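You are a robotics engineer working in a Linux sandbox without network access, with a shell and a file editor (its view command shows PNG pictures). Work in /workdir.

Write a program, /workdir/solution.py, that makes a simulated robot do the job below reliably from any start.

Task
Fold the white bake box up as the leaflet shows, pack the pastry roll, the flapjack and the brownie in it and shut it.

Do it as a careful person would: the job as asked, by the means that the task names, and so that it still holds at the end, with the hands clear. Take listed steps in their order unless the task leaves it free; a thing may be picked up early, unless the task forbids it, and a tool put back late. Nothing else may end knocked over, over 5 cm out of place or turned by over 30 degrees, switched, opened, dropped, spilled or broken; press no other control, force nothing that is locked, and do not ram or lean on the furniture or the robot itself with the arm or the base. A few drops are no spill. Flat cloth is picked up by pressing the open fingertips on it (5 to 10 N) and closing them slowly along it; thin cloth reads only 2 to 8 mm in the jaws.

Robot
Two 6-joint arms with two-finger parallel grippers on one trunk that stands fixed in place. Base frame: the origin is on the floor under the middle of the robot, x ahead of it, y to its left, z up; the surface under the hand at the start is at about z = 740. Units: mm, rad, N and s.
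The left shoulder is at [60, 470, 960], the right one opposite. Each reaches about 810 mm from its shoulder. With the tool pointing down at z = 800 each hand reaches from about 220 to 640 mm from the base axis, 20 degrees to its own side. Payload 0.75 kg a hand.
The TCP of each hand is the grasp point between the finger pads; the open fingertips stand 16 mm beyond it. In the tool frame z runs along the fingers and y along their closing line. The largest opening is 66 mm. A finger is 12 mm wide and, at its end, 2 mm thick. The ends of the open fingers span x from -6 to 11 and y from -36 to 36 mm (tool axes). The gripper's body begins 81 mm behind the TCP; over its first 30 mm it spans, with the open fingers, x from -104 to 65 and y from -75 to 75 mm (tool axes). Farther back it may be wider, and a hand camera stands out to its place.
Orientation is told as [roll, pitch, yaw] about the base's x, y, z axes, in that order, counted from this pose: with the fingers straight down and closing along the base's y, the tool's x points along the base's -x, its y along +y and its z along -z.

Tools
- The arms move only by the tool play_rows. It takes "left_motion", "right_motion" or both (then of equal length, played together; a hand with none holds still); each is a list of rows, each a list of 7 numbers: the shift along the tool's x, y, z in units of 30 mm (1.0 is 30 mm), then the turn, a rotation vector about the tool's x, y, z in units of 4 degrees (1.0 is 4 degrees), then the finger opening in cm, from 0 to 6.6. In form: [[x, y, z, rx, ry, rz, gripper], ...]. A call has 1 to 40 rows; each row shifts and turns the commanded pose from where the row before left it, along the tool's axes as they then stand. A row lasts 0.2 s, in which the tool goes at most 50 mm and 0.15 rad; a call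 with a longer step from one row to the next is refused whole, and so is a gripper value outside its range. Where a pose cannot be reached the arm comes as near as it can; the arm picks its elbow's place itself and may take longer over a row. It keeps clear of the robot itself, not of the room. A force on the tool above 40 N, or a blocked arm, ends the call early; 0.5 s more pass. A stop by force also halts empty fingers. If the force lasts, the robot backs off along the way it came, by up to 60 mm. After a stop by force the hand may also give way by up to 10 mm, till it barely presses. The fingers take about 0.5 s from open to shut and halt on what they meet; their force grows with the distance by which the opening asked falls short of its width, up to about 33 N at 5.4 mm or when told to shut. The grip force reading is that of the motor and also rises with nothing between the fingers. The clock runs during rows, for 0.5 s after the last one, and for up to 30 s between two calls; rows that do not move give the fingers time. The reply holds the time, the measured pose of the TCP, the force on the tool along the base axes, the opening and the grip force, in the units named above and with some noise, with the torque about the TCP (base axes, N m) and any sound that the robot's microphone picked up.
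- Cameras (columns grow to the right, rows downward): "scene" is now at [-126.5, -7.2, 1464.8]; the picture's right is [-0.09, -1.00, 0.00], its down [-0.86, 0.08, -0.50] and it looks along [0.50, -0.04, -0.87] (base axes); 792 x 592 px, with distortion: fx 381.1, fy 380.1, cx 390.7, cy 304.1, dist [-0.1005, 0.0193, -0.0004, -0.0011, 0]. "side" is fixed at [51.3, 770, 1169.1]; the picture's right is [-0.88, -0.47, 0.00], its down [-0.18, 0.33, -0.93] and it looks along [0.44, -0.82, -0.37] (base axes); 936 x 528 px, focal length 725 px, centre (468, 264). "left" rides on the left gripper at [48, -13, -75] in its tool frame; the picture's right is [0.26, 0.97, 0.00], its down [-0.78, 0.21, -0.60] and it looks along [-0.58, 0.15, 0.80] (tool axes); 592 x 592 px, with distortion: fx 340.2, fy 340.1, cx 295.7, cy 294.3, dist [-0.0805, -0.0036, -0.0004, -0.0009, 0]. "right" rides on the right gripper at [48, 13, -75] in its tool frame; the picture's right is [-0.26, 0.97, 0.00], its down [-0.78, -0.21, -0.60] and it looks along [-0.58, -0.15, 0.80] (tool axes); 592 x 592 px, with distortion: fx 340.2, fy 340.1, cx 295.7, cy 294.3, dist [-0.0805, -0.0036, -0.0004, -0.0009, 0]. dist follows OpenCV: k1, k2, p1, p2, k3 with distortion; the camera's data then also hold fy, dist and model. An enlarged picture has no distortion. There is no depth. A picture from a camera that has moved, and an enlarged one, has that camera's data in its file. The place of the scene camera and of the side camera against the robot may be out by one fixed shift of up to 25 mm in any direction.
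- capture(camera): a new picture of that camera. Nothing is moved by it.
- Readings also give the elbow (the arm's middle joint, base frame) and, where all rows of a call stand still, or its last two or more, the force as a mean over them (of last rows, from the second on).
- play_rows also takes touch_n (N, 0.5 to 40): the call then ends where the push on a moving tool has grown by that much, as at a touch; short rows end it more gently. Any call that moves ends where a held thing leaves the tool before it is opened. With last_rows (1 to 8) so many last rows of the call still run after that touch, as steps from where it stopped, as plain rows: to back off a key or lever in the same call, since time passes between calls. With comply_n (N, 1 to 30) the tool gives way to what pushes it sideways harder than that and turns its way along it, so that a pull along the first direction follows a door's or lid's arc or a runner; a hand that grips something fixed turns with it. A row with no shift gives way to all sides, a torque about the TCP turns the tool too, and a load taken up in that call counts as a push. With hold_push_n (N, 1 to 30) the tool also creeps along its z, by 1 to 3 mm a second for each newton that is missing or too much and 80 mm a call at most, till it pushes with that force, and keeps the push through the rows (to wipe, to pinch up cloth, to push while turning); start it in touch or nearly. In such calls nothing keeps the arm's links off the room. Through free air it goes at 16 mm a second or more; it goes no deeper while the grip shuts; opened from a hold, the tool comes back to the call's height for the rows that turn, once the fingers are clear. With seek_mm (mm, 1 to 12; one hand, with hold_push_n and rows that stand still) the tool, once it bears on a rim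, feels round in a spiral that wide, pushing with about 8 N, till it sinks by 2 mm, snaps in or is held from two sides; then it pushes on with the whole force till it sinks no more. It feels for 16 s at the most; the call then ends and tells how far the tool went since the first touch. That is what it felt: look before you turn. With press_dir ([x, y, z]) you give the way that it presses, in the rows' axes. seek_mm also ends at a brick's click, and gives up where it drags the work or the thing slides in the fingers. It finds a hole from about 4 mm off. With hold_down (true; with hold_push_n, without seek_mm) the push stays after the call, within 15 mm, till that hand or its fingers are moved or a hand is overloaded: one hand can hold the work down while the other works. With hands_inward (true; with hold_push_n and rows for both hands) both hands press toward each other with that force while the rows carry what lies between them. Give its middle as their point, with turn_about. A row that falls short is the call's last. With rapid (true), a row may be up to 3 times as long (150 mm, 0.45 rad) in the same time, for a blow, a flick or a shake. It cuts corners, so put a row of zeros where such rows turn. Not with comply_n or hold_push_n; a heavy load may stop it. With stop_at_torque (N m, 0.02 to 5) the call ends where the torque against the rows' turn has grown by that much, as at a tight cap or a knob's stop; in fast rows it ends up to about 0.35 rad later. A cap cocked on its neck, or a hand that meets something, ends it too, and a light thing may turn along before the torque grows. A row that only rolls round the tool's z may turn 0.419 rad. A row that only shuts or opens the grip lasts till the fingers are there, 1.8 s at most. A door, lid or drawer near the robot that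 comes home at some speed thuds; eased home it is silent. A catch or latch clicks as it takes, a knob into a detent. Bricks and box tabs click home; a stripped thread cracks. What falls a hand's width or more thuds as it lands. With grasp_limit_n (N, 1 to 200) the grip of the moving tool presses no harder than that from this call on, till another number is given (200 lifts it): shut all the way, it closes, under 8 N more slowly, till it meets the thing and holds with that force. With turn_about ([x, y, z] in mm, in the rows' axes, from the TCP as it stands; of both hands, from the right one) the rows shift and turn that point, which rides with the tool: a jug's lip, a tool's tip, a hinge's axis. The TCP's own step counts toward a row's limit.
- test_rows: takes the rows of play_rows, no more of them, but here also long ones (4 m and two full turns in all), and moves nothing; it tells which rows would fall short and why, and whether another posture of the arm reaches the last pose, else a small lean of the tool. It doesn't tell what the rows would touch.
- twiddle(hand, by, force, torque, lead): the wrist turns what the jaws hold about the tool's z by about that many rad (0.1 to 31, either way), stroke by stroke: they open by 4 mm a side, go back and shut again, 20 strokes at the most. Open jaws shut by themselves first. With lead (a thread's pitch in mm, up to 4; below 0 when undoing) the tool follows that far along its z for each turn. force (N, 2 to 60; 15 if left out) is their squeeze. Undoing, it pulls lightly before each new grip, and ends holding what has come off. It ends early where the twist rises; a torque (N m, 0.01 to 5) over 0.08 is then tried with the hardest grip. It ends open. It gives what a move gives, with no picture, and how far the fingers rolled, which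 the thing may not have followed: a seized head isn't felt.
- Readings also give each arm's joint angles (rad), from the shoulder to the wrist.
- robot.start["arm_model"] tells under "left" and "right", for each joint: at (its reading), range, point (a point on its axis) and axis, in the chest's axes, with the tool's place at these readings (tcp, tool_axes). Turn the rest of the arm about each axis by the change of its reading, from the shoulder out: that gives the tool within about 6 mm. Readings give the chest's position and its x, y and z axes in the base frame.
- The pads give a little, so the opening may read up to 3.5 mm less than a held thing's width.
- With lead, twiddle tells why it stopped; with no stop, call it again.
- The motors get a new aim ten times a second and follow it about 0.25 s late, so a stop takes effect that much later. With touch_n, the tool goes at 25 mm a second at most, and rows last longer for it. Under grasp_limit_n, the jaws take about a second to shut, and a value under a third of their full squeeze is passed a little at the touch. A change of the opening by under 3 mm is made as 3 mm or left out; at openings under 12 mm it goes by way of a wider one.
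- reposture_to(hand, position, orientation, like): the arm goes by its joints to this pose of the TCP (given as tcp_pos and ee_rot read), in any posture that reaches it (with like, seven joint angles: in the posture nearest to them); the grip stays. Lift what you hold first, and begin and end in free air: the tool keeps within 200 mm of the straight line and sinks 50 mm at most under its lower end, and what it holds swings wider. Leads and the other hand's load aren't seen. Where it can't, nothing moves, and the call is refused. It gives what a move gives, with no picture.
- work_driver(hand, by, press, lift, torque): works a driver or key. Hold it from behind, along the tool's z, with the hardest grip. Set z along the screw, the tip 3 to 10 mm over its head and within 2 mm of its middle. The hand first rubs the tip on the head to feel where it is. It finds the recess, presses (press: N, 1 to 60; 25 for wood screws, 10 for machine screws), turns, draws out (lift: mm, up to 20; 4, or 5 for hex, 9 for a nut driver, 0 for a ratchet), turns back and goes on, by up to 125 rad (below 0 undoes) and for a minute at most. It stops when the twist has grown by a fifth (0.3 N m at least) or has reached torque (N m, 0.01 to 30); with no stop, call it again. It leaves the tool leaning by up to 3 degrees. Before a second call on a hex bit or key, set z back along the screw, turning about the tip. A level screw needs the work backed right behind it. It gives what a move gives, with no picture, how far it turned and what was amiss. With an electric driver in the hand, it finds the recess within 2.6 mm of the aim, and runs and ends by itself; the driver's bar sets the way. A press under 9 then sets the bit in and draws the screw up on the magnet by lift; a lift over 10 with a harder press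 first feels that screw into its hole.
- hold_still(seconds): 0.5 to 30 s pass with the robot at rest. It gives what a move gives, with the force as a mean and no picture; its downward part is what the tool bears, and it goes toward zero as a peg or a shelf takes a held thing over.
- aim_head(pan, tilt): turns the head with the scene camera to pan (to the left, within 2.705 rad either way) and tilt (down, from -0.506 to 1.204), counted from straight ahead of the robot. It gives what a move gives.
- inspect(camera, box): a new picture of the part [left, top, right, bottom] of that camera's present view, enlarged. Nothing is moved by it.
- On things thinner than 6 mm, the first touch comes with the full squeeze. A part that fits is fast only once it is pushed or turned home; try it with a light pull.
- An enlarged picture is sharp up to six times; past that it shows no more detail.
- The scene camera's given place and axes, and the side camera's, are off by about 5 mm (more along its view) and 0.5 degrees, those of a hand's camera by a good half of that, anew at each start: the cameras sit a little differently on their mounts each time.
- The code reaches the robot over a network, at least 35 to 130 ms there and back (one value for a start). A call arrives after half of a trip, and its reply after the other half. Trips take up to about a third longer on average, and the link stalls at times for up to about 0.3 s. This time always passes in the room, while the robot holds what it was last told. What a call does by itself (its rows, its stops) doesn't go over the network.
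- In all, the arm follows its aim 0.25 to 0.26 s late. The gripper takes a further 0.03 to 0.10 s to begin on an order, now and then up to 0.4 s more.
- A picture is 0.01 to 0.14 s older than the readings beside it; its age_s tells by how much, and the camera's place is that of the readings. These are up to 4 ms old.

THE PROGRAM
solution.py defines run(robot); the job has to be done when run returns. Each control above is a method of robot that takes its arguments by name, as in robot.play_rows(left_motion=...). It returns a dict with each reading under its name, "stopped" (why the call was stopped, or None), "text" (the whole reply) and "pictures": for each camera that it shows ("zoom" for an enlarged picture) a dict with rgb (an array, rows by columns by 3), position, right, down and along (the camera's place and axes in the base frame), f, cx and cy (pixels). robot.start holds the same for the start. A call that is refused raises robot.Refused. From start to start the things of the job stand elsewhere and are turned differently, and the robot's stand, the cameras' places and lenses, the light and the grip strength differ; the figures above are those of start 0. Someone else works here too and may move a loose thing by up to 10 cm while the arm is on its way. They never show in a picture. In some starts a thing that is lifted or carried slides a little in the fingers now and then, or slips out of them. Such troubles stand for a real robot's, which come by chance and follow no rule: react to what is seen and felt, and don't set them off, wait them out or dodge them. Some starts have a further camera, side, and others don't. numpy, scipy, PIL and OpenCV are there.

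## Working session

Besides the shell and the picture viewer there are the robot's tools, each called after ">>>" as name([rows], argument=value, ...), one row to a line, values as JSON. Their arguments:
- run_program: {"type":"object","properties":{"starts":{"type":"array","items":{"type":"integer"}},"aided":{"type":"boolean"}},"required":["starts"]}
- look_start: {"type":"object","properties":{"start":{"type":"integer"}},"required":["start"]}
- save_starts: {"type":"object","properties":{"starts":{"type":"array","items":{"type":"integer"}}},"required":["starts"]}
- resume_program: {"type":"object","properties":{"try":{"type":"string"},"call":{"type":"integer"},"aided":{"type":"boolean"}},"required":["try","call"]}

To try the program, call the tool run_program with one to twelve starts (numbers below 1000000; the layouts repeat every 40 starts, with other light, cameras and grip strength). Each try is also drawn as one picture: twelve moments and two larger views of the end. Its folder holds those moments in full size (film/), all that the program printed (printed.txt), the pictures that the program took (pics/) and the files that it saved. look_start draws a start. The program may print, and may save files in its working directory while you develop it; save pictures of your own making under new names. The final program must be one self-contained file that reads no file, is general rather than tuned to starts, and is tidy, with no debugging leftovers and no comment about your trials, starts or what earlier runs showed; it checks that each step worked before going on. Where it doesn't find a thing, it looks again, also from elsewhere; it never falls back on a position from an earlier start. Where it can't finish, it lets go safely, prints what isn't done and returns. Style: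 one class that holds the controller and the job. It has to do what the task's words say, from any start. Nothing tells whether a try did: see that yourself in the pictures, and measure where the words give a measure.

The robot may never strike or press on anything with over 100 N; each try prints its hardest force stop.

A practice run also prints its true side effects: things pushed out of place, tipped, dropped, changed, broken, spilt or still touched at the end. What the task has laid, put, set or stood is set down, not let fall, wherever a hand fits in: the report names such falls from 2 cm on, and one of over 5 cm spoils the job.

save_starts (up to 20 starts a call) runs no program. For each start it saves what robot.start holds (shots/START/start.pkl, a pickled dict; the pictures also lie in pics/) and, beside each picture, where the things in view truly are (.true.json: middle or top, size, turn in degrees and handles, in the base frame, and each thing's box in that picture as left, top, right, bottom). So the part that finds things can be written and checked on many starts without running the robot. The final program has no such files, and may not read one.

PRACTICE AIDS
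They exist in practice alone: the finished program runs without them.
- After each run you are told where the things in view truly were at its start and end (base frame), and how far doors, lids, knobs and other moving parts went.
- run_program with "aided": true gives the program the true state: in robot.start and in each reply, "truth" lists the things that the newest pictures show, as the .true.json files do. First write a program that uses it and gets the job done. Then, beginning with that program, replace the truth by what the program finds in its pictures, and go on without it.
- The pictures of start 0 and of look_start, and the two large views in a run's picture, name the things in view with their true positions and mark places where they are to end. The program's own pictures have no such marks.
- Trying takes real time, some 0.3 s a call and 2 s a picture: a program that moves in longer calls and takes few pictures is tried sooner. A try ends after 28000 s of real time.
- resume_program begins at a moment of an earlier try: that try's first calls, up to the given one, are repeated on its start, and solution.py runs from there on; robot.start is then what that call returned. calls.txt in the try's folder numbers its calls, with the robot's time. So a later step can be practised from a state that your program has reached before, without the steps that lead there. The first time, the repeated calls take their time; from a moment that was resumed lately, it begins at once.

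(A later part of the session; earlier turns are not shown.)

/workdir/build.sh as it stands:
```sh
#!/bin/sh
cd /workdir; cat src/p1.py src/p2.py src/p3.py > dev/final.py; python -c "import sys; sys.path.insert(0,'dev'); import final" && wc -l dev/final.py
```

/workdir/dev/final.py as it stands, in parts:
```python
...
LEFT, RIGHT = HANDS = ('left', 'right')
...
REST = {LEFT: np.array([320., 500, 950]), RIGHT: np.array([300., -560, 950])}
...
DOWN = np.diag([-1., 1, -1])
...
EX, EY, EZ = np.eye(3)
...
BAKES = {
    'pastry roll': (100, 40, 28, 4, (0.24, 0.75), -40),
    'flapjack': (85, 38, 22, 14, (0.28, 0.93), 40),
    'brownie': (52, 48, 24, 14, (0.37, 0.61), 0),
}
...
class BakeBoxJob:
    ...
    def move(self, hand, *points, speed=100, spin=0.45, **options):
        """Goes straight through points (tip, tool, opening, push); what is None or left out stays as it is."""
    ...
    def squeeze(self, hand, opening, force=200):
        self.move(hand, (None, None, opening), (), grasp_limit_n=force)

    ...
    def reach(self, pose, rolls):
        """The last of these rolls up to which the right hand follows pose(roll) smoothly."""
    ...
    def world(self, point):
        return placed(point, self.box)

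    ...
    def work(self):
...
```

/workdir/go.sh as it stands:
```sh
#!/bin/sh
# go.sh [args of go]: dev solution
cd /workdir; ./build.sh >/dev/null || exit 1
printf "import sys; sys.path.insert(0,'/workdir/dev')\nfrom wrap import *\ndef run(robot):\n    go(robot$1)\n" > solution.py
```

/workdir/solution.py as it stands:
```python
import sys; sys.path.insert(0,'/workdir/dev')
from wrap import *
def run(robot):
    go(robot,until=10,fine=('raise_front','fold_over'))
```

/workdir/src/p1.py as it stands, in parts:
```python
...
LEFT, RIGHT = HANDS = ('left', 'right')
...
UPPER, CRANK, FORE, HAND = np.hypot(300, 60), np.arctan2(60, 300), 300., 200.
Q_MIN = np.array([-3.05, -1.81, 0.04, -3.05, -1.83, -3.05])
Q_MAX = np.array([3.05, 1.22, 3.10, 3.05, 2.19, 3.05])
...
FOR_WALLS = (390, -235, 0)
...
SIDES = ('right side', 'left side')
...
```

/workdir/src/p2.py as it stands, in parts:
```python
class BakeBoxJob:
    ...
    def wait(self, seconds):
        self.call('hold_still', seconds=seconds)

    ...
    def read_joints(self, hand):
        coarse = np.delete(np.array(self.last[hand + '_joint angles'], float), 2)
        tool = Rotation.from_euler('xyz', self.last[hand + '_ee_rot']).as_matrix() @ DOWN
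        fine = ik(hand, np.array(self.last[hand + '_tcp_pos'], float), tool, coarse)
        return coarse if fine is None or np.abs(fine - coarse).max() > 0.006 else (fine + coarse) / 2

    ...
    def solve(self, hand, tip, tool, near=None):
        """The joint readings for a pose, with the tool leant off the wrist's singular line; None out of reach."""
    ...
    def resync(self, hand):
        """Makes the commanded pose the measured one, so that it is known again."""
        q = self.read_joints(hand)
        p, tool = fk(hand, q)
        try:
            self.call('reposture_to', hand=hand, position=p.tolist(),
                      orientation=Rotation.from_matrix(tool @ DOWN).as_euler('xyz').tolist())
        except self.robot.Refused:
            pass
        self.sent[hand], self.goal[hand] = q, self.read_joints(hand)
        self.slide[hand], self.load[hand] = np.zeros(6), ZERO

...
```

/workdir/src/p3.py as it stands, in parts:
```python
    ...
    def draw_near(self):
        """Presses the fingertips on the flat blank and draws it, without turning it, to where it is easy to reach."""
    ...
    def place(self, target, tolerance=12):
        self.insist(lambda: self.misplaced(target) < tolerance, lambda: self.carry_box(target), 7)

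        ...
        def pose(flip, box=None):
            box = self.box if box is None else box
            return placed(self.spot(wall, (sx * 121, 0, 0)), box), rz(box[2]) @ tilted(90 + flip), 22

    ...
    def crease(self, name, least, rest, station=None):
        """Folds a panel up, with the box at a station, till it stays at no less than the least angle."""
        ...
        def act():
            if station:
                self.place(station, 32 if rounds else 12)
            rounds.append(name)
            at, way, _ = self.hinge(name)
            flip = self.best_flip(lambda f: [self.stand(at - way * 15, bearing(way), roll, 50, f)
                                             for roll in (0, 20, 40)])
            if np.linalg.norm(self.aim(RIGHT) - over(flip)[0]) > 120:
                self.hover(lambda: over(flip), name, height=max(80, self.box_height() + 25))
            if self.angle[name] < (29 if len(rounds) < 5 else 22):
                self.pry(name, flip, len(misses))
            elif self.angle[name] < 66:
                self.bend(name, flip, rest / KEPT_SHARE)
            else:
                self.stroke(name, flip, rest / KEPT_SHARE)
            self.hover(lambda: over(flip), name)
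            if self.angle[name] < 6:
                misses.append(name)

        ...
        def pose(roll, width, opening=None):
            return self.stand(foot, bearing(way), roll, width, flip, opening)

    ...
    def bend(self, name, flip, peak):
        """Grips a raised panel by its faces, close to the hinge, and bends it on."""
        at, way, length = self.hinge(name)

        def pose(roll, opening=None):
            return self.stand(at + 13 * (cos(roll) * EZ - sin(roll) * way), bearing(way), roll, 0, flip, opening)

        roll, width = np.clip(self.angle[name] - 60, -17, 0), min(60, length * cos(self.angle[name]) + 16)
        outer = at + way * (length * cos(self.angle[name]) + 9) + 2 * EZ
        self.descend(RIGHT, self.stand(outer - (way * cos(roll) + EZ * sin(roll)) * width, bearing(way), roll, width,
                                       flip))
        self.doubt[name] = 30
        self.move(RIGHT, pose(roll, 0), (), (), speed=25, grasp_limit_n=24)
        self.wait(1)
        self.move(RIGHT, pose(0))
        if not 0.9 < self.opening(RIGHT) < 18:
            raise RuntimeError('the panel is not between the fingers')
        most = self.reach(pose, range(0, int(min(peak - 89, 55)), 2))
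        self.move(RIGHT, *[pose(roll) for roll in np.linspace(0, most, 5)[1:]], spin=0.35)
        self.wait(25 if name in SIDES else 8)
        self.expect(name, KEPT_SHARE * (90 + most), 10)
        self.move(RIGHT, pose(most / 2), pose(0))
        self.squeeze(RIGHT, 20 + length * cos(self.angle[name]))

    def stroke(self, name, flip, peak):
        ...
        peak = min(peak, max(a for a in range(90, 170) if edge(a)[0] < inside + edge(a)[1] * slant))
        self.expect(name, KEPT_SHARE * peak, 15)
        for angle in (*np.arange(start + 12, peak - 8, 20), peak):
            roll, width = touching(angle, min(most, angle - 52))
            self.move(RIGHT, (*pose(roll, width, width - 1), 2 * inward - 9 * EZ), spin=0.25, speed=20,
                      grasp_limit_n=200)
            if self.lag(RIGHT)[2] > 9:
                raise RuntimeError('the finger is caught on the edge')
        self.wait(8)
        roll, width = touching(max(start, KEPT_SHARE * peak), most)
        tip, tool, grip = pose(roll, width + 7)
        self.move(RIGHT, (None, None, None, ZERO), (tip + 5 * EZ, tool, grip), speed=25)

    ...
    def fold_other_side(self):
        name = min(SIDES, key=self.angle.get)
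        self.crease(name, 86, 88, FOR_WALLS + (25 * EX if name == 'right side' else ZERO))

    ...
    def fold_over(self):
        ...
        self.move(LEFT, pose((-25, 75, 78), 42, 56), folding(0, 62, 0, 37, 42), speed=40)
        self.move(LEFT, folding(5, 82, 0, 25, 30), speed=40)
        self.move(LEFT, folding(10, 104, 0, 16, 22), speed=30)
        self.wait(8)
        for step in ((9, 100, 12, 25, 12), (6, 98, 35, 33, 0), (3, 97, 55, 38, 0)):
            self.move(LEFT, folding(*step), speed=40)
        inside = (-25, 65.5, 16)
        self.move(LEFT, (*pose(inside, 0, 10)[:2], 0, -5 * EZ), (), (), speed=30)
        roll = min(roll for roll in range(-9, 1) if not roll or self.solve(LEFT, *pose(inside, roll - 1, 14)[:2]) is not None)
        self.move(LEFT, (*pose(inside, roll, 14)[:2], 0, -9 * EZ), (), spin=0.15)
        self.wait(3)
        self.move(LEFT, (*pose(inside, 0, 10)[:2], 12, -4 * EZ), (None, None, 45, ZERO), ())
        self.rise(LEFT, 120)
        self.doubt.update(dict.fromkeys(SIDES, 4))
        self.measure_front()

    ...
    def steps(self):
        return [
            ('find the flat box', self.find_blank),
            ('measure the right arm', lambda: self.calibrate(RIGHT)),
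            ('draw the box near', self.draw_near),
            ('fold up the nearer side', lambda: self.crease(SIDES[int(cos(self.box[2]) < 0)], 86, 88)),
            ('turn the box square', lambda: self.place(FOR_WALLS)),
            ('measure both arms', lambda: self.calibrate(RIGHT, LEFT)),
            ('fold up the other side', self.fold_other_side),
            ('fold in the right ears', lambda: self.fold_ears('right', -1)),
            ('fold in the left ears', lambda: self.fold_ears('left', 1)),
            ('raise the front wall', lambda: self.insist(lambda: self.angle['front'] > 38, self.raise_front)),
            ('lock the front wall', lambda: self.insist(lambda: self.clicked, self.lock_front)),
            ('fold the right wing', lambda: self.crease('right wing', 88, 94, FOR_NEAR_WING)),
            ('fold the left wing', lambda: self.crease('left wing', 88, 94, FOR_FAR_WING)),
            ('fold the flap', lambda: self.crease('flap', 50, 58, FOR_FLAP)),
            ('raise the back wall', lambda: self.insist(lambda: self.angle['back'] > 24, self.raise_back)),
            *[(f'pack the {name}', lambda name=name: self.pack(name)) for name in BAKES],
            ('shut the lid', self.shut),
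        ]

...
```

```bash
cd /workdir && python - <<'E'
import re
def sub(f,a,b):
    s=open(f).read(); assert s.count(a)==1,(f,a,s.count(a)); open(f,'w').write(s.replace(a,b))
sub('src/p1.py',"Q_MIN = np.array([-3.05, -1.81, 0.04,","Q_MIN = np.array([-3.05, -1.81, 0.26,")
sub('src/p2.py',"self.sent[hand], self.goal[hand] = q, self.read_joints(hand)","self.sent[hand], self.goal[hand] = q, np.clip(self.read_joints(hand), Q_MIN + 0.02, Q_MAX - 0.02)")
sub('src/p3.py',"self.wait(25 if name in SIDES else 8)","self.wait(8)")
sub('src/p3.py',"self.crease(name, 86, 88, FOR_WALLS","self.crease(name, 77, 88, FOR_WALLS")
sub('src/p3.py',"< 0)], 86, 88)),","< 0)], 77, 88)),")
sub('src/p3.py',"""                self.place(station, 32 if rounds else 12)
            rounds""","""                self.place(station, 32 if rounds else 12)
            else:
                self.draw_near()
            rounds""")
sub('src/p3.py',"""            ('draw the box near', self.draw_near),
""","""            ('draw the box near', self.draw_near),
""")
sub('src/p3.py',"""        roll = min(roll for roll in range(-9, 1) if not roll or self.solve(LEFT, *pose(inside, roll - 1, 14)[:2]) is not None)
""","""        roll = next((r for r in range(-9, 0) if self.solve(LEFT, *pose(inside, r - 1, 14)[:2]) is not None), 0)
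""")
E
./go.sh ",until=10,fine=('raise_front','fold_over')"
```

```text
(no output)
```

>>> run_program(starts=[0,4,39,3,25], aided=true)

```text
start 0: the program ran to its end; ended at 512 s after 224 calls; force stops 1, the hardest at 40 N; side effects: none; picture: runs/068_start0/film.png
truly, at the start (base frame, mm): white bake box middle [388.0, -37.0, 741.0], turned -176.0 degrees; pastry roll middle [545.0, 222.0, 758.0], turned -106.0 degrees; white bake box inside top [389.0, -39.0, 743.0], turned -176.0 degrees; flapjack middle [474.0, 248.0, 755.0], turned -115.0 degrees; brownie middle [401.0, 275.0, 756.0], turned -102.0 degrees; white bake box right side middle [272.0, -46.0, 741.0], turned to 0.0 degrees (shut 90.0, open 0.0); white bake box back wall middle [396.0, -136.0, 741.0], turned to -0.0 degrees (shut 90.0, open 0.0); white bake box front wall middle [381.0, 63.0, 741.0], turned to -0.0 degrees (shut 90.0, open 0.0); white bake box right back ear middle [279.0, -145.0, 741.0], turned to 0.0 degrees (shut 90.0, open 0.0); orange t-shirt middle [534.0, 554.0, 775.0], its own corners (two of the hem, then the upper outer ends) [[593.0, 579.0, 741.0], [543.0, 531.0, 741.0], [428.0, 565.0, 741.0], [509.0, 593.0, 741.0]], the middle of its top edge [518.0, 575.0, 817.0], 17% lying open; baking sheet middle [474.0, 248.0, 744.0], turned -110.0 degrees; white bake box right front ear middle [264.0, 54.0, 741.0], turned to -0.0 degrees (shut 90.0, open 0.0); white bake box wall top middle [379.0, 91.0, 741.0], turned to -0.0 degrees (shut 90.0, open 0.0); white bake box left side middle [505.0, -28.0, 741.0], turned to 0.0 degrees (shut 90.0, open 0.0); white bake box inner wall middle [377.0, 120.0, 741.0], turned to -0.0 degrees (shut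 90.0, open 0.0); white bake box left back ear middle [513.0, -127.0, 741.0], turned to 0.0 degrees (shut 90.0, open 0.0)
truly, at the end (base frame, mm): white bake box middle [387.0, -229.0, 742.0], turned -179.0 degrees; pastry roll middle [545.0, 222.0, 758.0], turned -106.0 degrees; white bake box inside top [387.0, -231.0, 743.0], turned -179.0 degrees; flapjack middle [474.0, 248.0, 755.0], turned -115.0 degrees; brownie middle [401.0, 275.0, 756.0], turned -102.0 degrees; white bake box lid flap middle [389.0, -513.0, 742.0], turned to 0.0 degrees (shut 90.0, open 0.0); white bake box right lid wing middle [282.0, -427.0, 742.0], turned to 0.1 degrees (shut 90.0, open 0.0); white bake box lid middle [389.0, -423.0, 741.0], turned to 0.1 degrees (shut 90.0, open 0.0); orange t-shirt middle [534.0, 554.0, 775.0], its own corners (two of the hem, then the upper outer ends) [[593.0, 579.0, 741.0], [543.0, 531.0, 741.0], [428.0, 565.0, 741.0], [509.0, 593.0, 741.0]], the middle of its top edge [518.0, 575.0, 817.0], 17% lying open; white bake box right back ear middle [292.0, -329.0, 767.0], turned to -1.1 degrees (shut 90.0, open 0.0); white bake box left lid wing middle [495.0, -425.0, 742.0], turned to 0.2 degrees (shut 90.0, open 0.0); white bake box back wall middle [388.0, -329.0, 742.0], turned to -0.1 degrees (shut 90.0, open 0.0); lens cloth middle [487.0, -776.0, 756.0], its own corners [[459.0, -701.0, 741.0], [468.0, -782.0, 741.0], [552.0, -892.0, 741.0], [429.0, -802.0, 741.0]], 24% lying open; baking sheet middle [474.0, 248.0, 744.0], turned -110.0 degrees; white bake box left back ear middle [505.0, -327.0, 742.0], turned to 0.3 degrees (shut 90.0, open 0.0); white bake box right side middle [292.0, -230.0, 767.0], turned to 82.7 degrees (shut 90.0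, open 0.0)
truly, parts that move: white bake box right side turns from 90 (shut) to 0 (open) degrees: 0 at the start, 0 to 140.2 on the way, 82.7 at the end; white bake box back wall turns from 90 (shut) to 0 (open) degrees: -0 at the start, -0.1 to 0.3 on the way, -0.1 at the end; white bake box front wall turns from 90 (shut) to 0 (open) degrees: -0 at the start, -0 to 0.6 on the way, 0.1 at the end; white bake box right back ear turns from 90 (shut) to 0 (open) degrees: 0 at the start, -8.4 to 0.3 on the way, -1.1 at the end; white bake box right front ear turns from 90 (shut) to 0 (open) degrees: -0 at the start, -8.2 to -0 on the way, -1.1 at the end; white bake box wall top turns from 90 (shut) to 0 (open) degrees: -0 at the start, -0 to -0 on the way, -0 at the end; white bake box left side turns from 90 (shut) to 0 (open) degrees: 0 at the start, 0 to 0.2 on the way, 0.2 at the end; white bake box inner wall turns from 90 (shut) to 0 (open) degrees: -0 at the start, -0 to -0 on the way, -0 at the end
[114] trying again, as stopped in row 1 (right hand): the force on the tool passed its limit at 40 N (the readings are from after the stop); the commanded pose is now the measured one
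Traceback (most recent call last):
  File "/workdir/dev/wrap.py", line 130, in go
    try: j.work()
         ~~~~~~^^
  File "/workdir/dev/final.py", line 1616, in work
    steps[0][1]()
    ~~~~~~~~~~~^^
  File "/workdir/dev/wrap.py", line 122, in g
    self.step=k; self.mark(); self.note(f"=== {k} {name} t={self.last['time']:.0f}"); f(); self.say('= end',every=True); self.step=k+1; self.mark()
                                                                                      ~^^
  File "/workdir/dev/final.py", line 1251, in fold_other_side
    self.crease(name, 77, 88, FOR_WALLS + (25 * EX if name == 'right side' else ZERO))
    ~~~~~~~~~~~^^^^^^^^^^^^^^^^^^^^^^^^^^^^^^^^^^^^^^^^^^^^^^^^^^^^^^^^^^^^^^^^^^^^^^^
  File "/workdir/dev/final.py", line 1144, in crease
    self.insist(lambda: self.angle[name] >= least, act, 12)
    ~~~~~~~~~~~^^^^^^^^^^^^^^^^^^^^^^^^^^^^^^^^^^^^^^^^^^^^
  File "/workdir/dev/wrap.py", line 118, in insist
    return super().insist(done,logged,tries)
           ~~~~~~~~~~~~~~^^^^^^^^^^^^^^^^^^^
  File "/workdir/dev/final.py", line 1058, in insist
    act()
    ~~~^^
  File "/workdir/dev/wrap.py", line 116, in logged
    try: act()
         ~~~^^
  File "/workdir/dev/final.py", line 1123, in act
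    if station:
       ^^^^^^^
ValueError: The truth value of an array with more than one element is ambiguous. Use a.any() or a.all()
ended at step 6 call 224 time 511.6

start 4: the program ran to its end; ended at 476 s after 200 calls; force stops 0; side effects: none; picture: runs/068_start4/film.png
truly, at the start (base frame, mm): white bake box middle [480.0, -137.0, 741.0], turned -173.0 degrees; pastry roll middle [571.0, 193.0, 758.0], turned -68.0 degrees; white bake box inside top [480.0, -139.0, 743.0], turned -173.0 degrees; flapjack middle [500.0, 169.0, 755.0], turned -77.0 degrees; brownie middle [426.0, 145.0, 756.0], turned -64.0 degrees; white bake box right side middle [364.0, -151.0, 741.0], turned to 0.0 degrees (shut 90.0, open 0.0); white bake box right back ear middle [376.0, -250.0, 741.0], turned to 0.0 degrees (shut 90.0, open 0.0); white bake box back wall middle [492.0, -236.0, 741.0], turned to -0.0 degrees (shut 90.0, open 0.0); white bake box right front ear middle [352.0, -52.0, 741.0], turned to -0.0 degrees (shut 90.0, open 0.0); white bake box right lid wing middle [398.0, -346.0, 741.0], turned to 0.0 degrees (shut 90.0, open 0.0); white bake box front wall middle [468.0, -38.0, 741.0], turned to -0.0 degrees (shut 90.0, open 0.0); white bake box wall top middle [465.0, -9.0, 741.0], turned to -0.0 degrees (shut 90.0, open 0.0); white bake box lid middle [503.0, -330.0, 741.0], turned to 0.0 degrees (shut 90.0, open 0.0); white bake box inner wall middle [462.0, 19.0, 741.0], turned to -0.0 degrees (shut 90.0, open 0.0); baking sheet middle [500.0, 169.0, 744.0], turned -72.0 degrees; white bake box left side middle [597.0, -123.0, 741.0], turned to 0.0 degrees (shut 90.0, open 0.0)
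truly, at the end (base frame, mm): white bake box middle [383.0, -233.0, 742.0], turned -180.0 degrees; pastry roll middle [571.0, 193.0, 758.0], turned -68.0 degrees; white bake box inside top [383.0, -235.0, 743.0], turned -180.0 degrees; flapjack middle [500.0, 169.0, 755.0], turned -77.0 degrees; brownie middle [426.0, 145.0, 756.0], turned -64.0 degrees; white bake box lid flap middle [384.0, -517.0, 742.0], turned to 0.0 degrees (shut 90.0, open 0.0); white bake box right lid wing middle [277.0, -431.0, 742.0], turned to 0.2 degrees (shut 90.0, open 0.0); white bake box lid middle [384.0, -427.0, 741.0], turned to 0.0 degrees (shut 90.0, open 0.0); white bake box right back ear middle [288.0, -332.0, 767.0], turned to -1.0 degrees (shut 90.0, open 0.0); white bake box left lid wing middle [490.0, -430.0, 742.0], turned to 0.2 degrees (shut 90.0, open 0.0); orange t-shirt middle [584.0, 454.0, 775.0], its own corners (two of the hem, then the upper outer ends) [[644.0, 478.0, 741.0], [593.0, 431.0, 741.0], [478.0, 465.0, 741.0], [560.0, 493.0, 741.0]], the middle of its top edge [568.0, 475.0, 817.0], 17% lying open; white bake box back wall middle [383.0, -333.0, 742.0], turned to -0.0 degrees (shut 90.0, open 0.0); white bake box left back ear middle [500.0, -332.0, 742.0], turned to 0.2 degrees (shut 90.0, open 0.0); white bake box right side middle [288.0, -233.0, 767.0], turned to 83.1 degrees (shut 90.0, open 0.0); baking sheet middle [500.0, 169.0, 744.0], turned -72.0 degrees; white bake box left side middle [500.0, -232.0, 742.0], turned to 0.2 degrees (shut 90.0, open 0.0)
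truly, parts that move: white bake box right side turns from 90 (shut) to 0 (open) degrees: 0 at the start, 0 to 140.8 on the way, 83.1 at the end; white bake box right back ear turns from 90 (shut) to 0 (open) degrees: 0 at the start, -9.6 to 0.2 on the way, -1 at the end; white bake box back wall turns from 90 (shut) to 0 (open) degrees: -0 at the start, -0 to 0.1 on the way, -0 at the end; white bake box right front ear turns from 90 (shut) to 0 (open) degrees: -0 at the start, -9.4 to -0 on the way, -1.1 at the end; white bake box right lid wing turns from 90 (shut) to 0 (open) degrees: 0 at the start, 0 to 0.2 on the way, 0.2 at the end; white bake box front wall turns from 90 (shut) to 0 (open) degrees: -0 at the start, -0 to 0.2 on the way, -0 at the end; white bake box wall top turns from 90 (shut) to 0 (open) degrees: -0 at the start, -0 to -0 on the way, 0 at the end; white bake box lid turns from 90 (shut) to 0 (open) degrees: 0 at the start, -0.1 to 0 on the way, 0 at the end
Traceback (most recent call last):
  File "/workdir/dev/wrap.py", line 130, in go
    try: j.work()
         ~~~~~~^^
  File "/workdir/dev/final.py", line 1616, in work
    steps[0][1]()
    ~~~~~~~~~~~^^
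  File "/workdir/dev/wrap.py", line 122, in g
    self.step=k; self.mark(); self.note(f"=== {k} {name} t={self.last['time']:.0f}"); f(); self.say('= end',every=True); self.step=k+1; self.mark()
                                                                                      ~^^
  File "/workdir/dev/final.py", line 1251, in fold_other_side
    self.crease(name, 77, 88, FOR_WALLS + (25 * EX if name == 'right side' else ZERO))
    ~~~~~~~~~~~^^^^^^^^^^^^^^^^^^^^^^^^^^^^^^^^^^^^^^^^^^^^^^^^^^^^^^^^^^^^^^^^^^^^^^^
  File "/workdir/dev/final.py", line 1144, in crease
    self.insist(lambda: self.angle[name] >= least, act, 12)
    ~~~~~~~~~~~^^^^^^^^^^^^^^^^^^^^^^^^^^^^^^^^^^^^^^^^^^^^
  File "/workdir/dev/wrap.py", line 118, in insist
    return super().insist(done,logged,tries)
           ~~~~~~~~~~~~~~^^^^^^^^^^^^^^^^^^^
  File "/workdir/dev/final.py", line 1058, in insist
    act()
    ~~~^^
  File "/workdir/dev/wrap.py", line 116, in logged
    try: act()
         ~~~^^
  File "/workdir/dev/final.py", line 1123, in act
    if station:
       ^^^^^^^
ValueError: The truth value of an array with more than one element is ambiguous. Use a.any() or a.all()
ended at step 6 call 200 time 476.1

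start 39: the program ran to its end; ended at 378 s after 157 calls; force stops 0; side effects: none; picture: runs/068_start39/film.png
truly, at the start (base frame, mm): white bake box middle [423.0, -261.0, 741.0], turned 153.0 degrees; pastry roll middle [309.0, 189.0, 758.0], turned 11.0 degrees; white bake box inside top [422.0, -262.0, 743.0], turned 153.0 degrees; flapjack middle [318.0, 114.0, 755.0], turned 2.0 degrees; brownie middle [327.0, 37.0, 756.0], turned 15.0 degrees; baking sheet middle [318.0, 114.0, 744.0], turned 7.0 degrees; white bake box right front ear middle [365.0, -118.0, 741.0], turned to -0.0 degrees (shut 90.0, open 0.0); white bake box right side middle [318.0, -207.0, 741.0], turned to 0.0 degrees (shut 90.0, open 0.0); white bake box front wall middle [468.0, -172.0, 741.0], turned to -0.0 degrees (shut 90.0, open 0.0); white bake box right back ear middle [273.0, -295.0, 741.0], turned to 0.0 degrees (shut 90.0, open 0.0); white bake box wall top middle [482.0, -146.0, 741.0], turned to -0.0 degrees (shut 90.0, open 0.0); white bake box inner wall middle [495.0, -121.0, 741.0], turned to -0.0 degrees (shut 90.0, open 0.0); white bake box back wall middle [377.0, -349.0, 741.0], turned to -0.0 degrees (shut 90.0, open 0.0); white bake box right lid wing middle [237.0, -387.0, 741.0], turned to 0.0 degrees (shut 90.0, open 0.0); white bake box left front ear middle [572.0, -226.0, 741.0], turned to -0.0 degrees (shut 90.0, open 0.0); white bake box left side middle [527.0, -315.0, 741.0], turned to 0.0 degrees (shut 90.0, open 0.0)
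truly, at the end (base frame, mm): white bake box middle [396.0, -239.0, 742.0], turned 179.0 degrees; pastry roll middle [309.0, 189.0, 758.0], turned 11.0 degrees; white bake box inside top [396.0, -240.0, 743.0], turned 179.0 degrees; flapjack middle [318.0, 114.0, 755.0], turned 2.0 degrees; brownie middle [327.0, 37.0, 756.0], turned 15.0 degrees; white bake box lid flap middle [393.0, -523.0, 741.0], turned to -0.0 degrees (shut 90.0, open 0.0); white bake box right lid wing middle [288.0, -435.0, 742.0], turned to 0.0 degrees (shut 90.0, open 0.0); white bake box lid middle [394.0, -433.0, 741.0], turned to 0.1 degrees (shut 90.0, open 0.0); orange t-shirt middle [534.0, 404.0, 775.0], its own corners (two of the hem, then the upper outer ends) [[594.0, 428.0, 741.0], [543.0, 381.0, 741.0], [428.0, 415.0, 741.0], [510.0, 443.0, 741.0]], the middle of its top edge [518.0, 425.0, 817.0], 17% lying open; white bake box right back ear middle [300.0, -337.0, 767.0], turned to -1.0 degrees (shut 90.0, open 0.0); white bake box left lid wing middle [500.0, -437.0, 742.0], turned to 0.3 degrees (shut 90.0, open 0.0); white bake box back wall middle [395.0, -339.0, 742.0], turned to -0.1 degrees (shut 90.0, open 0.0); white bake box left back ear middle [512.0, -339.0, 742.0], turned to 0.1 degrees (shut 90.0, open 0.0); white bake box right side middle [302.0, -238.0, 767.0], turned to 83.6 degrees (shut 90.0, open 0.0); white bake box left side middle [513.0, -240.0, 742.0], turned to 0.3 degrees (shut 90.0, open 0.0); baking sheet middle [318.0, 114.0, 744.0], turned 7.0 degrees
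truly, parts that move: white bake box right front ear turns from 90 (shut) to 0 (open) degrees: -0 at the start, -11.4 to -0 on the way, -1 at the end; white bake box right side turns from 90 (shut) to 0 (open) degrees: 0 at the start, 0 to 141.7 on the way, 83.6 at the end; white bake box front wall turns from 90 (shut) to 0 (open) degrees: -0 at the start, -0 to 0.3 on the way, 0.1 at the end; white bake box right back ear turns from 90 (shut) to 0 (open) degrees: 0 at the start, -11.6 to 0.1 on the way, -1 at the end; white bake box wall top turns from 90 (shut) to 0 (open) degrees: -0 at the start, -0 to -0 on the way, -0 at the end; white bake box inner wall turns from 90 (shut) to 0 (open) degrees: -0 at the start, -0 to -0 on the way, -0 at the end; white bake box back wall turns from 90 (shut) to 0 (open) degrees: -0 at the start, -0.1 to 0.1 on the way, -0.1 at the end; white bake box right lid wing turns from 90 (shut) to 0 (open) degrees: 0 at the start, 0 to 0 on the way, 0 at the end
Traceback (most recent call last):
  File "/workdir/dev/wrap.py", line 130, in go
    try: j.work()
         ~~~~~~^^
  File "/workdir/dev/final.py", line 1616, in work
    steps[0][1]()
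    ~~~~~~~~~~~^^
  File "/workdir/dev/wrap.py", line 122, in g
    self.step=k; self.mark(); self.note(f"=== {k} {name} t={self.last['time']:.0f}"); f(); self.say('= end',every=True); self.step=k+1; self.mark()
                                                                                      ~^^
  File "/workdir/dev/final.py", line 1251, in fold_other_side
    self.crease(name, 77, 88, FOR_WALLS + (25 * EX if name == 'right side' else ZERO))
    ~~~~~~~~~~~^^^^^^^^^^^^^^^^^^^^^^^^^^^^^^^^^^^^^^^^^^^^^^^^^^^^^^^^^^^^^^^^^^^^^^^
  File "/workdir/dev/final.py", line 1144, in crease
    self.insist(lambda: self.angle[name] >= least, act, 12)
    ~~~~~~~~~~~^^^^^^^^^^^^^^^^^^^^^^^^^^^^^^^^^^^^^^^^^^^^
  File "/workdir/dev/wrap.py", line 118, in insist
    return super().insist(done,logged,tries)
           ~~~~~~~~~~~~~~^^^^^^^^^^^^^^^^^^^
  File "/workdir/dev/final.py", line 1058, in insist
    act()
    ~~~^^
  File "/workdir/dev/wrap.py", line 116, in logged
    try: act()
         ~~~^^
  File "/workdir/dev/final.py", line 1123, in act
    if station:
       ^^^^^^^
ValueError: The truth value of an array with more than one element is ambiguous. Use a.any() or a.all()
ended at step 6 call 157 time 377.8

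start 3: the program ran to its end; ended at 473 s after 192 calls; force stops 0; side effects: none; picture: runs/068_start3/film.png
truly, at the start (base frame, mm): white bake box middle [444.0, -196.0, 741.0], turned 24.0 degrees; pastry roll middle [509.0, 335.0, 758.0], turned -6.0 degrees; white bake box inside top [443.0, -194.0, 743.0], turned 24.0 degrees; flapjack middle [496.0, 262.0, 755.0], turned -15.0 degrees; brownie middle [483.0, 185.0, 756.0], turned -2.0 degrees; white bake box left lid wing middle [267.0, -58.0, 741.0], turned to 0.0 degrees (shut 90.0, open 0.0); white bake box left back ear middle [297.0, -152.0, 741.0], turned to 0.0 degrees (shut 90.0, open 0.0); baking sheet middle [496.0, 262.0, 744.0], turned -10.0 degrees; white bake box lid middle [366.0, -18.0, 741.0], turned to 0.0 degrees (shut 90.0, open 0.0); white bake box lid flap middle [330.0, 64.0, 741.0], turned to 0.0 degrees (shut 90.0, open 0.0); white bake box back wall middle [404.0, -105.0, 741.0], turned to -0.0 degrees (shut 90.0, open 0.0); white bake box left side middle [336.0, -243.0, 741.0], turned to 0.0 degrees (shut 90.0, open 0.0); white bake box right lid wing middle [462.0, 27.0, 741.0], turned to 0.0 degrees (shut 90.0, open 0.0); white bake box right back ear middle [511.0, -58.0, 741.0], turned to 0.0 degrees (shut 90.0, open 0.0); white bake box left front ear middle [377.0, -335.0, 741.0], turned to -0.0 degrees (shut 90.0, open 0.0); white bake box right side middle [551.0, -149.0, 741.0], turned to 0.0 degrees (shut 90.0, open 0.0)
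truly, at the end (base frame, mm): white bake box middle [401.0, -233.0, 742.0], turned 180.0 degrees; pastry roll middle [509.0, 335.0, 758.0], turned -6.0 degrees; white bake box inside top [401.0, -234.0, 743.0], turned 180.0 degrees; flapjack middle [496.0, 262.0, 755.0], turned -15.0 degrees; brownie middle [483.0, 185.0, 756.0], turned -2.0 degrees; white bake box lid flap middle [400.0, -517.0, 742.0], turned to 0.0 degrees (shut 90.0, open 0.0); white bake box right lid wing middle [294.0, -429.0, 742.0], turned to 0.1 degrees (shut 90.0, open 0.0); white bake box lid middle [400.0, -427.0, 742.0], turned to -0.0 degrees (shut 90.0, open 0.0); white bake box right back ear middle [284.0, -331.0, 742.0], turned to 0.4 degrees (shut 90.0, open 0.0); white bake box left lid wing middle [507.0, -431.0, 742.0], turned to 0.1 degrees (shut 90.0, open 0.0); orange t-shirt middle [584.0, 554.0, 775.0], its own corners (two of the hem, then the upper outer ends) [[643.0, 579.0, 741.0], [593.0, 531.0, 741.0], [478.0, 565.0, 741.0], [559.0, 593.0, 741.0]], the middle of its top edge [568.0, 575.0, 817.0], 17% lying open; white bake box back wall middle [401.0, -332.0, 742.0], turned to 0.0 degrees (shut 90.0, open 0.0); white bake box left back ear middle [496.0, -332.0, 767.0], turned to -1.1 degrees (shut 90.0, open 0.0); baking sheet middle [496.0, 262.0, 744.0], turned -10.0 degrees; lens cloth middle [537.0, -776.0, 756.0], its own corners [[509.0, -701.0, 741.0], [518.0, -782.0, 741.0], [602.0, -892.0, 741.0], [479.0, -802.0, 741.0]], 24% lying open; white bake box right side middle [284.0, -232.0, 742.0], turned to 0.2 degrees (shut 90.0, open 0.0)
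truly, parts that move: white bake box left lid wing turns from 90 (shut) to 0 (open) degrees: 0 at the start, 0 to 0.1 on the way, 0.1 at the end; white bake box left back ear turns from 90 (shut) to 0 (open) degrees: 0 at the start, -6.5 to 0.1 on the way, -1.1 at the end; white bake box lid turns from 90 (shut) to 0 (open) degrees: 0 at the start, -0.1 to 0 on the way, -0 at the end; white bake box lid flap turns from 90 (shut) to 0 (open) degrees: 0 at the start, 0 to 0 on the way, 0 at the end; white bake box back wall turns from 90 (shut) to 0 (open) degrees: -0 at the start, -0.1 to 0.4 on the way, 0 at the end; white bake box left side turns from 90 (shut) to 0 (open) degrees: 0 at the start, 0 to 138.9 on the way, 82 at the end; white bake box right lid wing turns from 90 (shut) to 0 (open) degrees: 0 at the start, 0 to 0.1 on the way, 0.1 at the end; white bake box right back ear turns from 90 (shut) to 0 (open) degrees: 0 at the start, 0 to 0.4 on the way, 0.4 at the end
Traceback (most recent call last):
  File "/workdir/dev/wrap.py", line 130, in go
    try: j.work()
         ~~~~~~^^
  File "/workdir/dev/final.py", line 1616, in work
    steps[0][1]()
    ~~~~~~~~~~~^^
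  File "/workdir/dev/wrap.py", line 122, in g
    self.step=k; self.mark(); self.note(f"=== {k} {name} t={self.last['time']:.0f}"); f(); self.say('= end',every=True); self.step=k+1; self.mark()
                                                                                      ~^^
  File "/workdir/dev/final.py", line 1251, in fold_other_side
    self.crease(name, 77, 88, FOR_WALLS + (25 * EX if name == 'right side' else ZERO))
    ~~~~~~~~~~~^^^^^^^^^^^^^^^^^^^^^^^^^^^^^^^^^^^^^^^^^^^^^^^^^^^^^^^^^^^^^^^^^^^^^^^
  File "/workdir/dev/final.py", line 1144, in crease
    self.insist(lambda: self.angle[name] >= least, act, 12)
    ~~~~~~~~~~~^^^^^^^^^^^^^^^^^^^^^^^^^^^^^^^^^^^^^^^^^^^^
  File "/workdir/dev/wrap.py", line 118, in insist
    return super().insist(done,logged,tries)
           ~~~~~~~~~~~~~~^^^^^^^^^^^^^^^^^^^
  File "/workdir/dev/final.py", line 1058, in insist
    act()
    ~~~^^
  File "/workdir/dev/wrap.py", line 116, in logged
    try: act()
         ~~~^^
  File "/workdir/dev/final.py", line 1123, in act
    if station:
       ^^^^^^^
ValueError: The truth value of an array with more than one element is ambiguous. Use a.any() or a.all()
ended at step 6 call 192 time 473.0

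start 25: the program ran to its end; ended at 478 s after 213 calls; force stops 0; side effects: none; picture: runs/068_start25/film.png
truly, at the start (base frame, mm): white bake box middle [492.0, -261.0, 741.0], turned -153.0 degrees; pastry roll middle [656.0, 132.0, 758.0], turned -103.0 degrees; white bake box inside top [493.0, -262.0, 743.0], turned -153.0 degrees; flapjack middle [584.0, 154.0, 755.0], turned -112.0 degrees; brownie middle [509.0, 176.0, 756.0], turned -99.0 degrees; white bake box right front ear middle [342.0, -224.0, 741.0], turned to -0.0 degrees (shut 90.0, open 0.0); white bake box right side middle [387.0, -313.0, 741.0], turned to 0.0 degrees (shut 90.0, open 0.0); white bake box front wall middle [447.0, -171.0, 741.0], turned to -0.0 degrees (shut 90.0, open 0.0); white bake box wall top middle [434.0, -146.0, 741.0], turned to -0.0 degrees (shut 90.0, open 0.0); white bake box inner wall middle [421.0, -120.0, 741.0], turned to -0.0 degrees (shut 90.0, open 0.0); white bake box right back ear middle [432.0, -402.0, 741.0], turned to 0.0 degrees (shut 90.0, open 0.0); white bake box back wall middle [537.0, -350.0, 741.0], turned to -0.0 degrees (shut 90.0, open 0.0); white bake box left front ear middle [552.0, -119.0, 741.0], turned to -0.0 degrees (shut 90.0, open 0.0); white bake box left side middle [597.0, -208.0, 741.0], turned to 0.0 degrees (shut 90.0, open 0.0); white bake box right lid wing middle [485.0, -485.0, 741.0], turned to 0.0 degrees (shut 90.0, open 0.0); white bake box left back ear middle [641.0, -297.0, 741.0], turned to 0.0 degrees (shut 90.0, open 0.0)
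truly, at the end (base frame, mm): white bake box middle [386.0, -231.0, 741.0], turned -180.0 degrees; pastry roll middle [656.0, 132.0, 758.0], turned -103.0 degrees; white bake box inside top [386.0, -233.0, 743.0], turned -180.0 degrees; flapjack middle [584.0, 154.0, 755.0], turned -112.0 degrees; brownie middle [509.0, 176.0, 756.0], turned -99.0 degrees; white bake box lid flap middle [389.0, -515.0, 741.0], turned to 0.0 degrees (shut 90.0, open 0.0); white bake box right lid wing middle [281.0, -429.0, 742.0], turned to 0.2 degrees (shut 90.0, open 0.0); white bake box lid middle [388.0, -425.0, 742.0], turned to -0.0 degrees (shut 90.0, open 0.0); white bake box right back ear middle [292.0, -331.0, 767.0], turned to -1.1 degrees (shut 90.0, open 0.0); white bake box left lid wing middle [494.0, -427.0, 742.0], turned to 0.1 degrees (shut 90.0, open 0.0); white bake box back wall middle [387.0, -331.0, 742.0], turned to 0.0 degrees (shut 90.0, open 0.0); orange t-shirt middle [634.0, 454.0, 775.0], its own corners (two of the hem, then the upper outer ends) [[694.0, 478.0, 741.0], [643.0, 431.0, 741.0], [528.0, 465.0, 741.0], [610.0, 493.0, 741.0]], the middle of its top edge [618.0, 475.0, 817.0], 17% lying open; white bake box left back ear middle [504.0, -329.0, 742.0], turned to 0.5 degrees (shut 90.0, open 0.0); white bake box right side middle [292.0, -232.0, 767.0], turned to 83.1 degrees (shut 90.0, open 0.0); white bake box left side middle [503.0, -230.0, 742.0], turned to 0.2 degrees (shut 90.0, open 0.0)
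truly, parts that move: white bake box right front ear turns from 90 (shut) to 0 (open) degrees: -0 at the start, -9.7 to -0 on the way, -1 at the end; white bake box right side turns from 90 (shut) to 0 (open) degrees: 0 at the start, 0 to 140.9 on the way, 83.1 at the end; white bake box front wall turns from 90 (shut) to 0 (open) degrees: -0 at the start, -0 to 0.4 on the way, 0 at the end; white bake box wall top turns from 90 (shut) to 0 (open) degrees: -0 at the start, -0 to -0 on the way, 0 at the end; white bake box inner wall turns from 90 (shut) to 0 (open) degrees: -0 at the start, -0 to -0 on the way, 0 at the end; white bake box right back ear turns from 90 (shut) to 0 (open) degrees: 0 at the start, -9.9 to 0.2 on the way, -1.1 at the end; white bake box back wall turns from 90 (shut) to 0 (open) degrees: -0 at the start, -0 to 0.5 on the way, 0 at the end; white bake box left front ear turns from 90 (shut) to 0 (open) degrees: -0 at the start, -0 to 0.1 on the way, 0.1 at the end
Traceback (most recent call last):
  File "/workdir/dev/wrap.py", line 130, in go
    try: j.work()
         ~~~~~~^^
  File "/workdir/dev/final.py", line 1616, in work
    steps[0][1]()
    ~~~~~~~~~~~^^
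  File "/workdir/dev/wrap.py", line 122, in g
    self.step=k; self.mark(); self.note(f"=== {k} {name} t={self.last['time']:.0f}"); f(); self.say('= end',every=True); self.step=k+1; self.mark()
                                                                                      ~^^
  File "/workdir/dev/final.py", line 1251, in fold_other_side
    self.crease(name, 77, 88, FOR_WALLS + (25 * EX if name == 'right side' else ZERO))
    ~~~~~~~~~~~^^^^^^^^^^^^^^^^^^^^^^^^^^^^^^^^^^^^^^^^^^^^^^^^^^^^^^^^^^^^^^^^^^^^^^^
  File "/workdir/dev/final.py", line 1144, in crease
    self.insist(lambda: self.angle[name] >= least, act, 12)
    ~~~~~~~~~~~^^^^^^^^^^^^^^^^^^^^^^^^^^^^^^^^^^^^^^^^^^^^
  File "/workdir/dev/wrap.py", line 118, in insist
    return super().insist(done,logged,tries)
           ~~~~~~~~~~~~~~^^^^^^^^^^^^^^^^^^^
  File "/workdir/dev/final.py", line 1058, in insist
    act()
    ~~~^^
  File "/workdir/dev/wrap.py", line 116, in logged
    try: act()
         ~~~^^
  File "/workdir/dev/final.py", line 1123, in act
    if station:
       ^^^^^^^
ValueError: The truth value of an array with more than one element is ambiguous. Use a.any() or a.all()
ended at step 6 call 213 time 478.3
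```

```bash
cd /workdir && cat dev/t9.py; ./lg 068_start0 100 125 v
```

```text
import sys; sys.path.insert(0,'/workdir/dev')
from final import *
np.set_printoptions(precision=2,suppress=True,linewidth=200)
class Dry(BakeBoxJob):
    def __init__(s,box,**ang):
        s.offset={h:np.zeros(6) for h in HANDS}; s.box=np.array(box,float); s.angle=dict.fromkeys(HINGES,0.); s.angle.update({k.replace('_',' '):v for k,v in ang.items()}); s.doubt=dict.fromkeys(HINGES,0.)
        s.goal={h:s.solve(h,REST[h],DOWN) for h in HANDS}; s.grip={h:66. for h in HANDS}; s.load={h:ZERO for h in HANDS}; s.last={'left_opening':3,'right_opening':3,'right_finger_force':5}
    def play(s,hand,steps,**o):
        Q=np.array([x[0] for x in steps]); s.goal[hand],s.grip[hand],s.load[hand]=steps[-1]
        f=sys._getframe(2).f_code.co_name
        low=min((s.tip_pose(hand,q)[0][2]+(HAND_CORNERS@s.tip_pose(hand,q)[1][2]).min()) for q in Q)-TABLE
        body=s.aim(hand)+HAND_CORNERS@s.tip_pose(hand,Q[-1])[1].T
        if hand==LEFT or '-r' in sys.argv: print(f,hand[0],s.local(s.aim(hand)).round(),'w%.0f'%s.grip[hand],Q[-1],'q5min %.2f q2max %.2f'%(np.abs(Q[:,4]).min(),Q[:,1].max()),'body z %.0f'%(body[:4,2].min()-TABLE))
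    def settle(s,h): pass
    def wait(s,t): pass
    def look(s,*a,**k): return True
    def survey(s,*a): pass
    def choose(s,*a): pass
    def place(s,*a): pass
    def crease(s,*a): pass
if __name__=='__main__':
    Dry(FOR_WALLS,top=18).raise_front(); print()
    Dry(np.array(FOR_LOCKING)+(6,-8,0),top=25,front=53).fold_over()
[100] ~land<pry: | r -115,-0,2 lag -1,-3,-1 w66 g1
[101] ~pry: | r -112,0,2 lag -1,-3,-1 w56 g9
[102] ~pry: RS23 | r -110,-0,6 lag -1,-2,-0 w56 g7
[103] ~pry: RS41 | r -107,0,13 lag -2,-2,0 w54 g7
[104] ~pry: RS58 | r -103,0,19 lag -1,-2,0 w52 g5
[105] ~pry: RS73 | r -98,-0,22 lag -1,-1,1 w49 g7
[107] STOP stopped in row 5 (right hand): the held thing left the tool; the commanded pose is now the measured one
[111] ~pry: RS41 | r -105,-0,13 lag -2,-1,1 w45 g6
[112] STOP stopped in row 1 (right hand): the force on the tool passed its limit at 40 N (the readings are from after the stop); the commanded pose is now the measured one
[114] ~squeeze<pry: | r -108,2,16 lag -0,-0,-0 w60 g0
[114] TROUBLE stopped in row 1 (right hand): the force on the tool passed its limit at 40 N (the readings are from after the stop); the commanded pose is now the measured one
[116] ~squeeze<withdraw: | l -107,722,215 lag 2,0,2 w66 g0
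[118] ~squeeze<withdraw: | r -108,1,16 lag -1,1,1 w65 g0
[119] ~rise<park: | r -108,1,57 lag 2,1,1 w66 g0
[121] ~swing<park: | r -109,-338,210 lag -0,0,2 w66 g0
[123] look RS .96/.96/.96: RS40
[123] * try (crease)
[125] ~swing<travel: | r -116,0,80 lag 2,-1,1 w66 g0
```

```bash
cd /workdir && cat > dev/sub.py <<'E'
def sub(f,a,b):
    f='/workdir/src/'+f+'.py'; s=open(f).read(); assert s.count(a)==1,(f,a,s.count(a)); open(f,'w').write(s.replace(a,b))
E
python - <<'E'
import sys; sys.path.insert(0,'dev'); from sub import sub
sub('p3',"""            if station:
                self.place(station, 32 if rounds else 12)
            else:
                self.draw_near()
""","""            if station is None:
                self.draw_near()
            else:
                self.place(station, 32 if rounds else 12)
""")
sub('p3',"""            self.move(RIGHT, (*pose(roll / 2, now, now - 4), -7 * EZ))
        self.squeeze(RIGHT, width)
""","""            self.move(RIGHT, (*pose(roll / 2, now, now - 4), -7 * EZ))
            self.move(RIGHT, (*pose(roll / 2, width), -2 * EZ), speed=15)
        self.squeeze(RIGHT, width)
""")
E
cat > dev/dry.py <<'E'
"""Runs every step without a robot, to catch slips of the pen and poses out of reach."""
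import sys,traceback; sys.path.insert(0,'/workdir/dev')
from final import *
import final
class Dry(BakeBoxJob):
    def __init__(s,box):
        s.offset={h:np.zeros(6) for h in HANDS}
        q={h:s.solve(h,REST[h],DOWN) for h in HANDS}; s.q=q
        class R: start={'right_finger_force':5,'left_finger_force':5,'time':0}; Refused=KeyError
        super().__init__(R); s.box=np.array(box,float); s.troubles=(RuntimeError,); s.n=0; s.inbox=set()
        s.bakes={'pastry roll':np.array([545.,222,-106]),'flapjack':np.array([474.,248,-115]),'brownie':np.array([401.,275,-102])}
    def read_joints(s,h): return s.goal[h] if hasattr(s,'goal') else s.q[h]
    def call(s,name,**a): s.n+=1; return dict(stopped=None,text='')
    def opening(s,h): return 38 if s.carrying or sys._getframe(1).f_code.co_name=='put' else max(s.grip[h],3)
    def look(s,*a,**k): return True
    def choose(s,g): s.angle.update(g[0])
    def find_blank(s): pass
    def calibrate(s,*h): pass
    def colour_view(s,*a): return None
    def find_bakes(s,n): pass
    def put(s,n): super().put(n); s.bakes[n]=np.array([*s.world((BAKES[n][5],-6,0))[:2],s.box[2]-90])
    def seat_front(s): s.clicked=True; super().seat_front()
    def press_lid(s): super().press_lid()
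final.fit_bake=lambda v,n,p,s:(p,2,0)
final.print=lambda t: None if t.startswith('done') else print(t)
for box in ((388,-37,4),(444,-196,-156)):
    j=Dry(box); j.work(); print('dry',box,j.n,'calls')
E
sed -i 's#^printf#python dev/dry.py || exit 1\nprintf#' go.sh; ./go.sh ",until=10,fine=('raise_front','fold_over')"
```

```text
dry (388, -37, 4) 532 calls
dry (444, -196, -156) 562 calls
```

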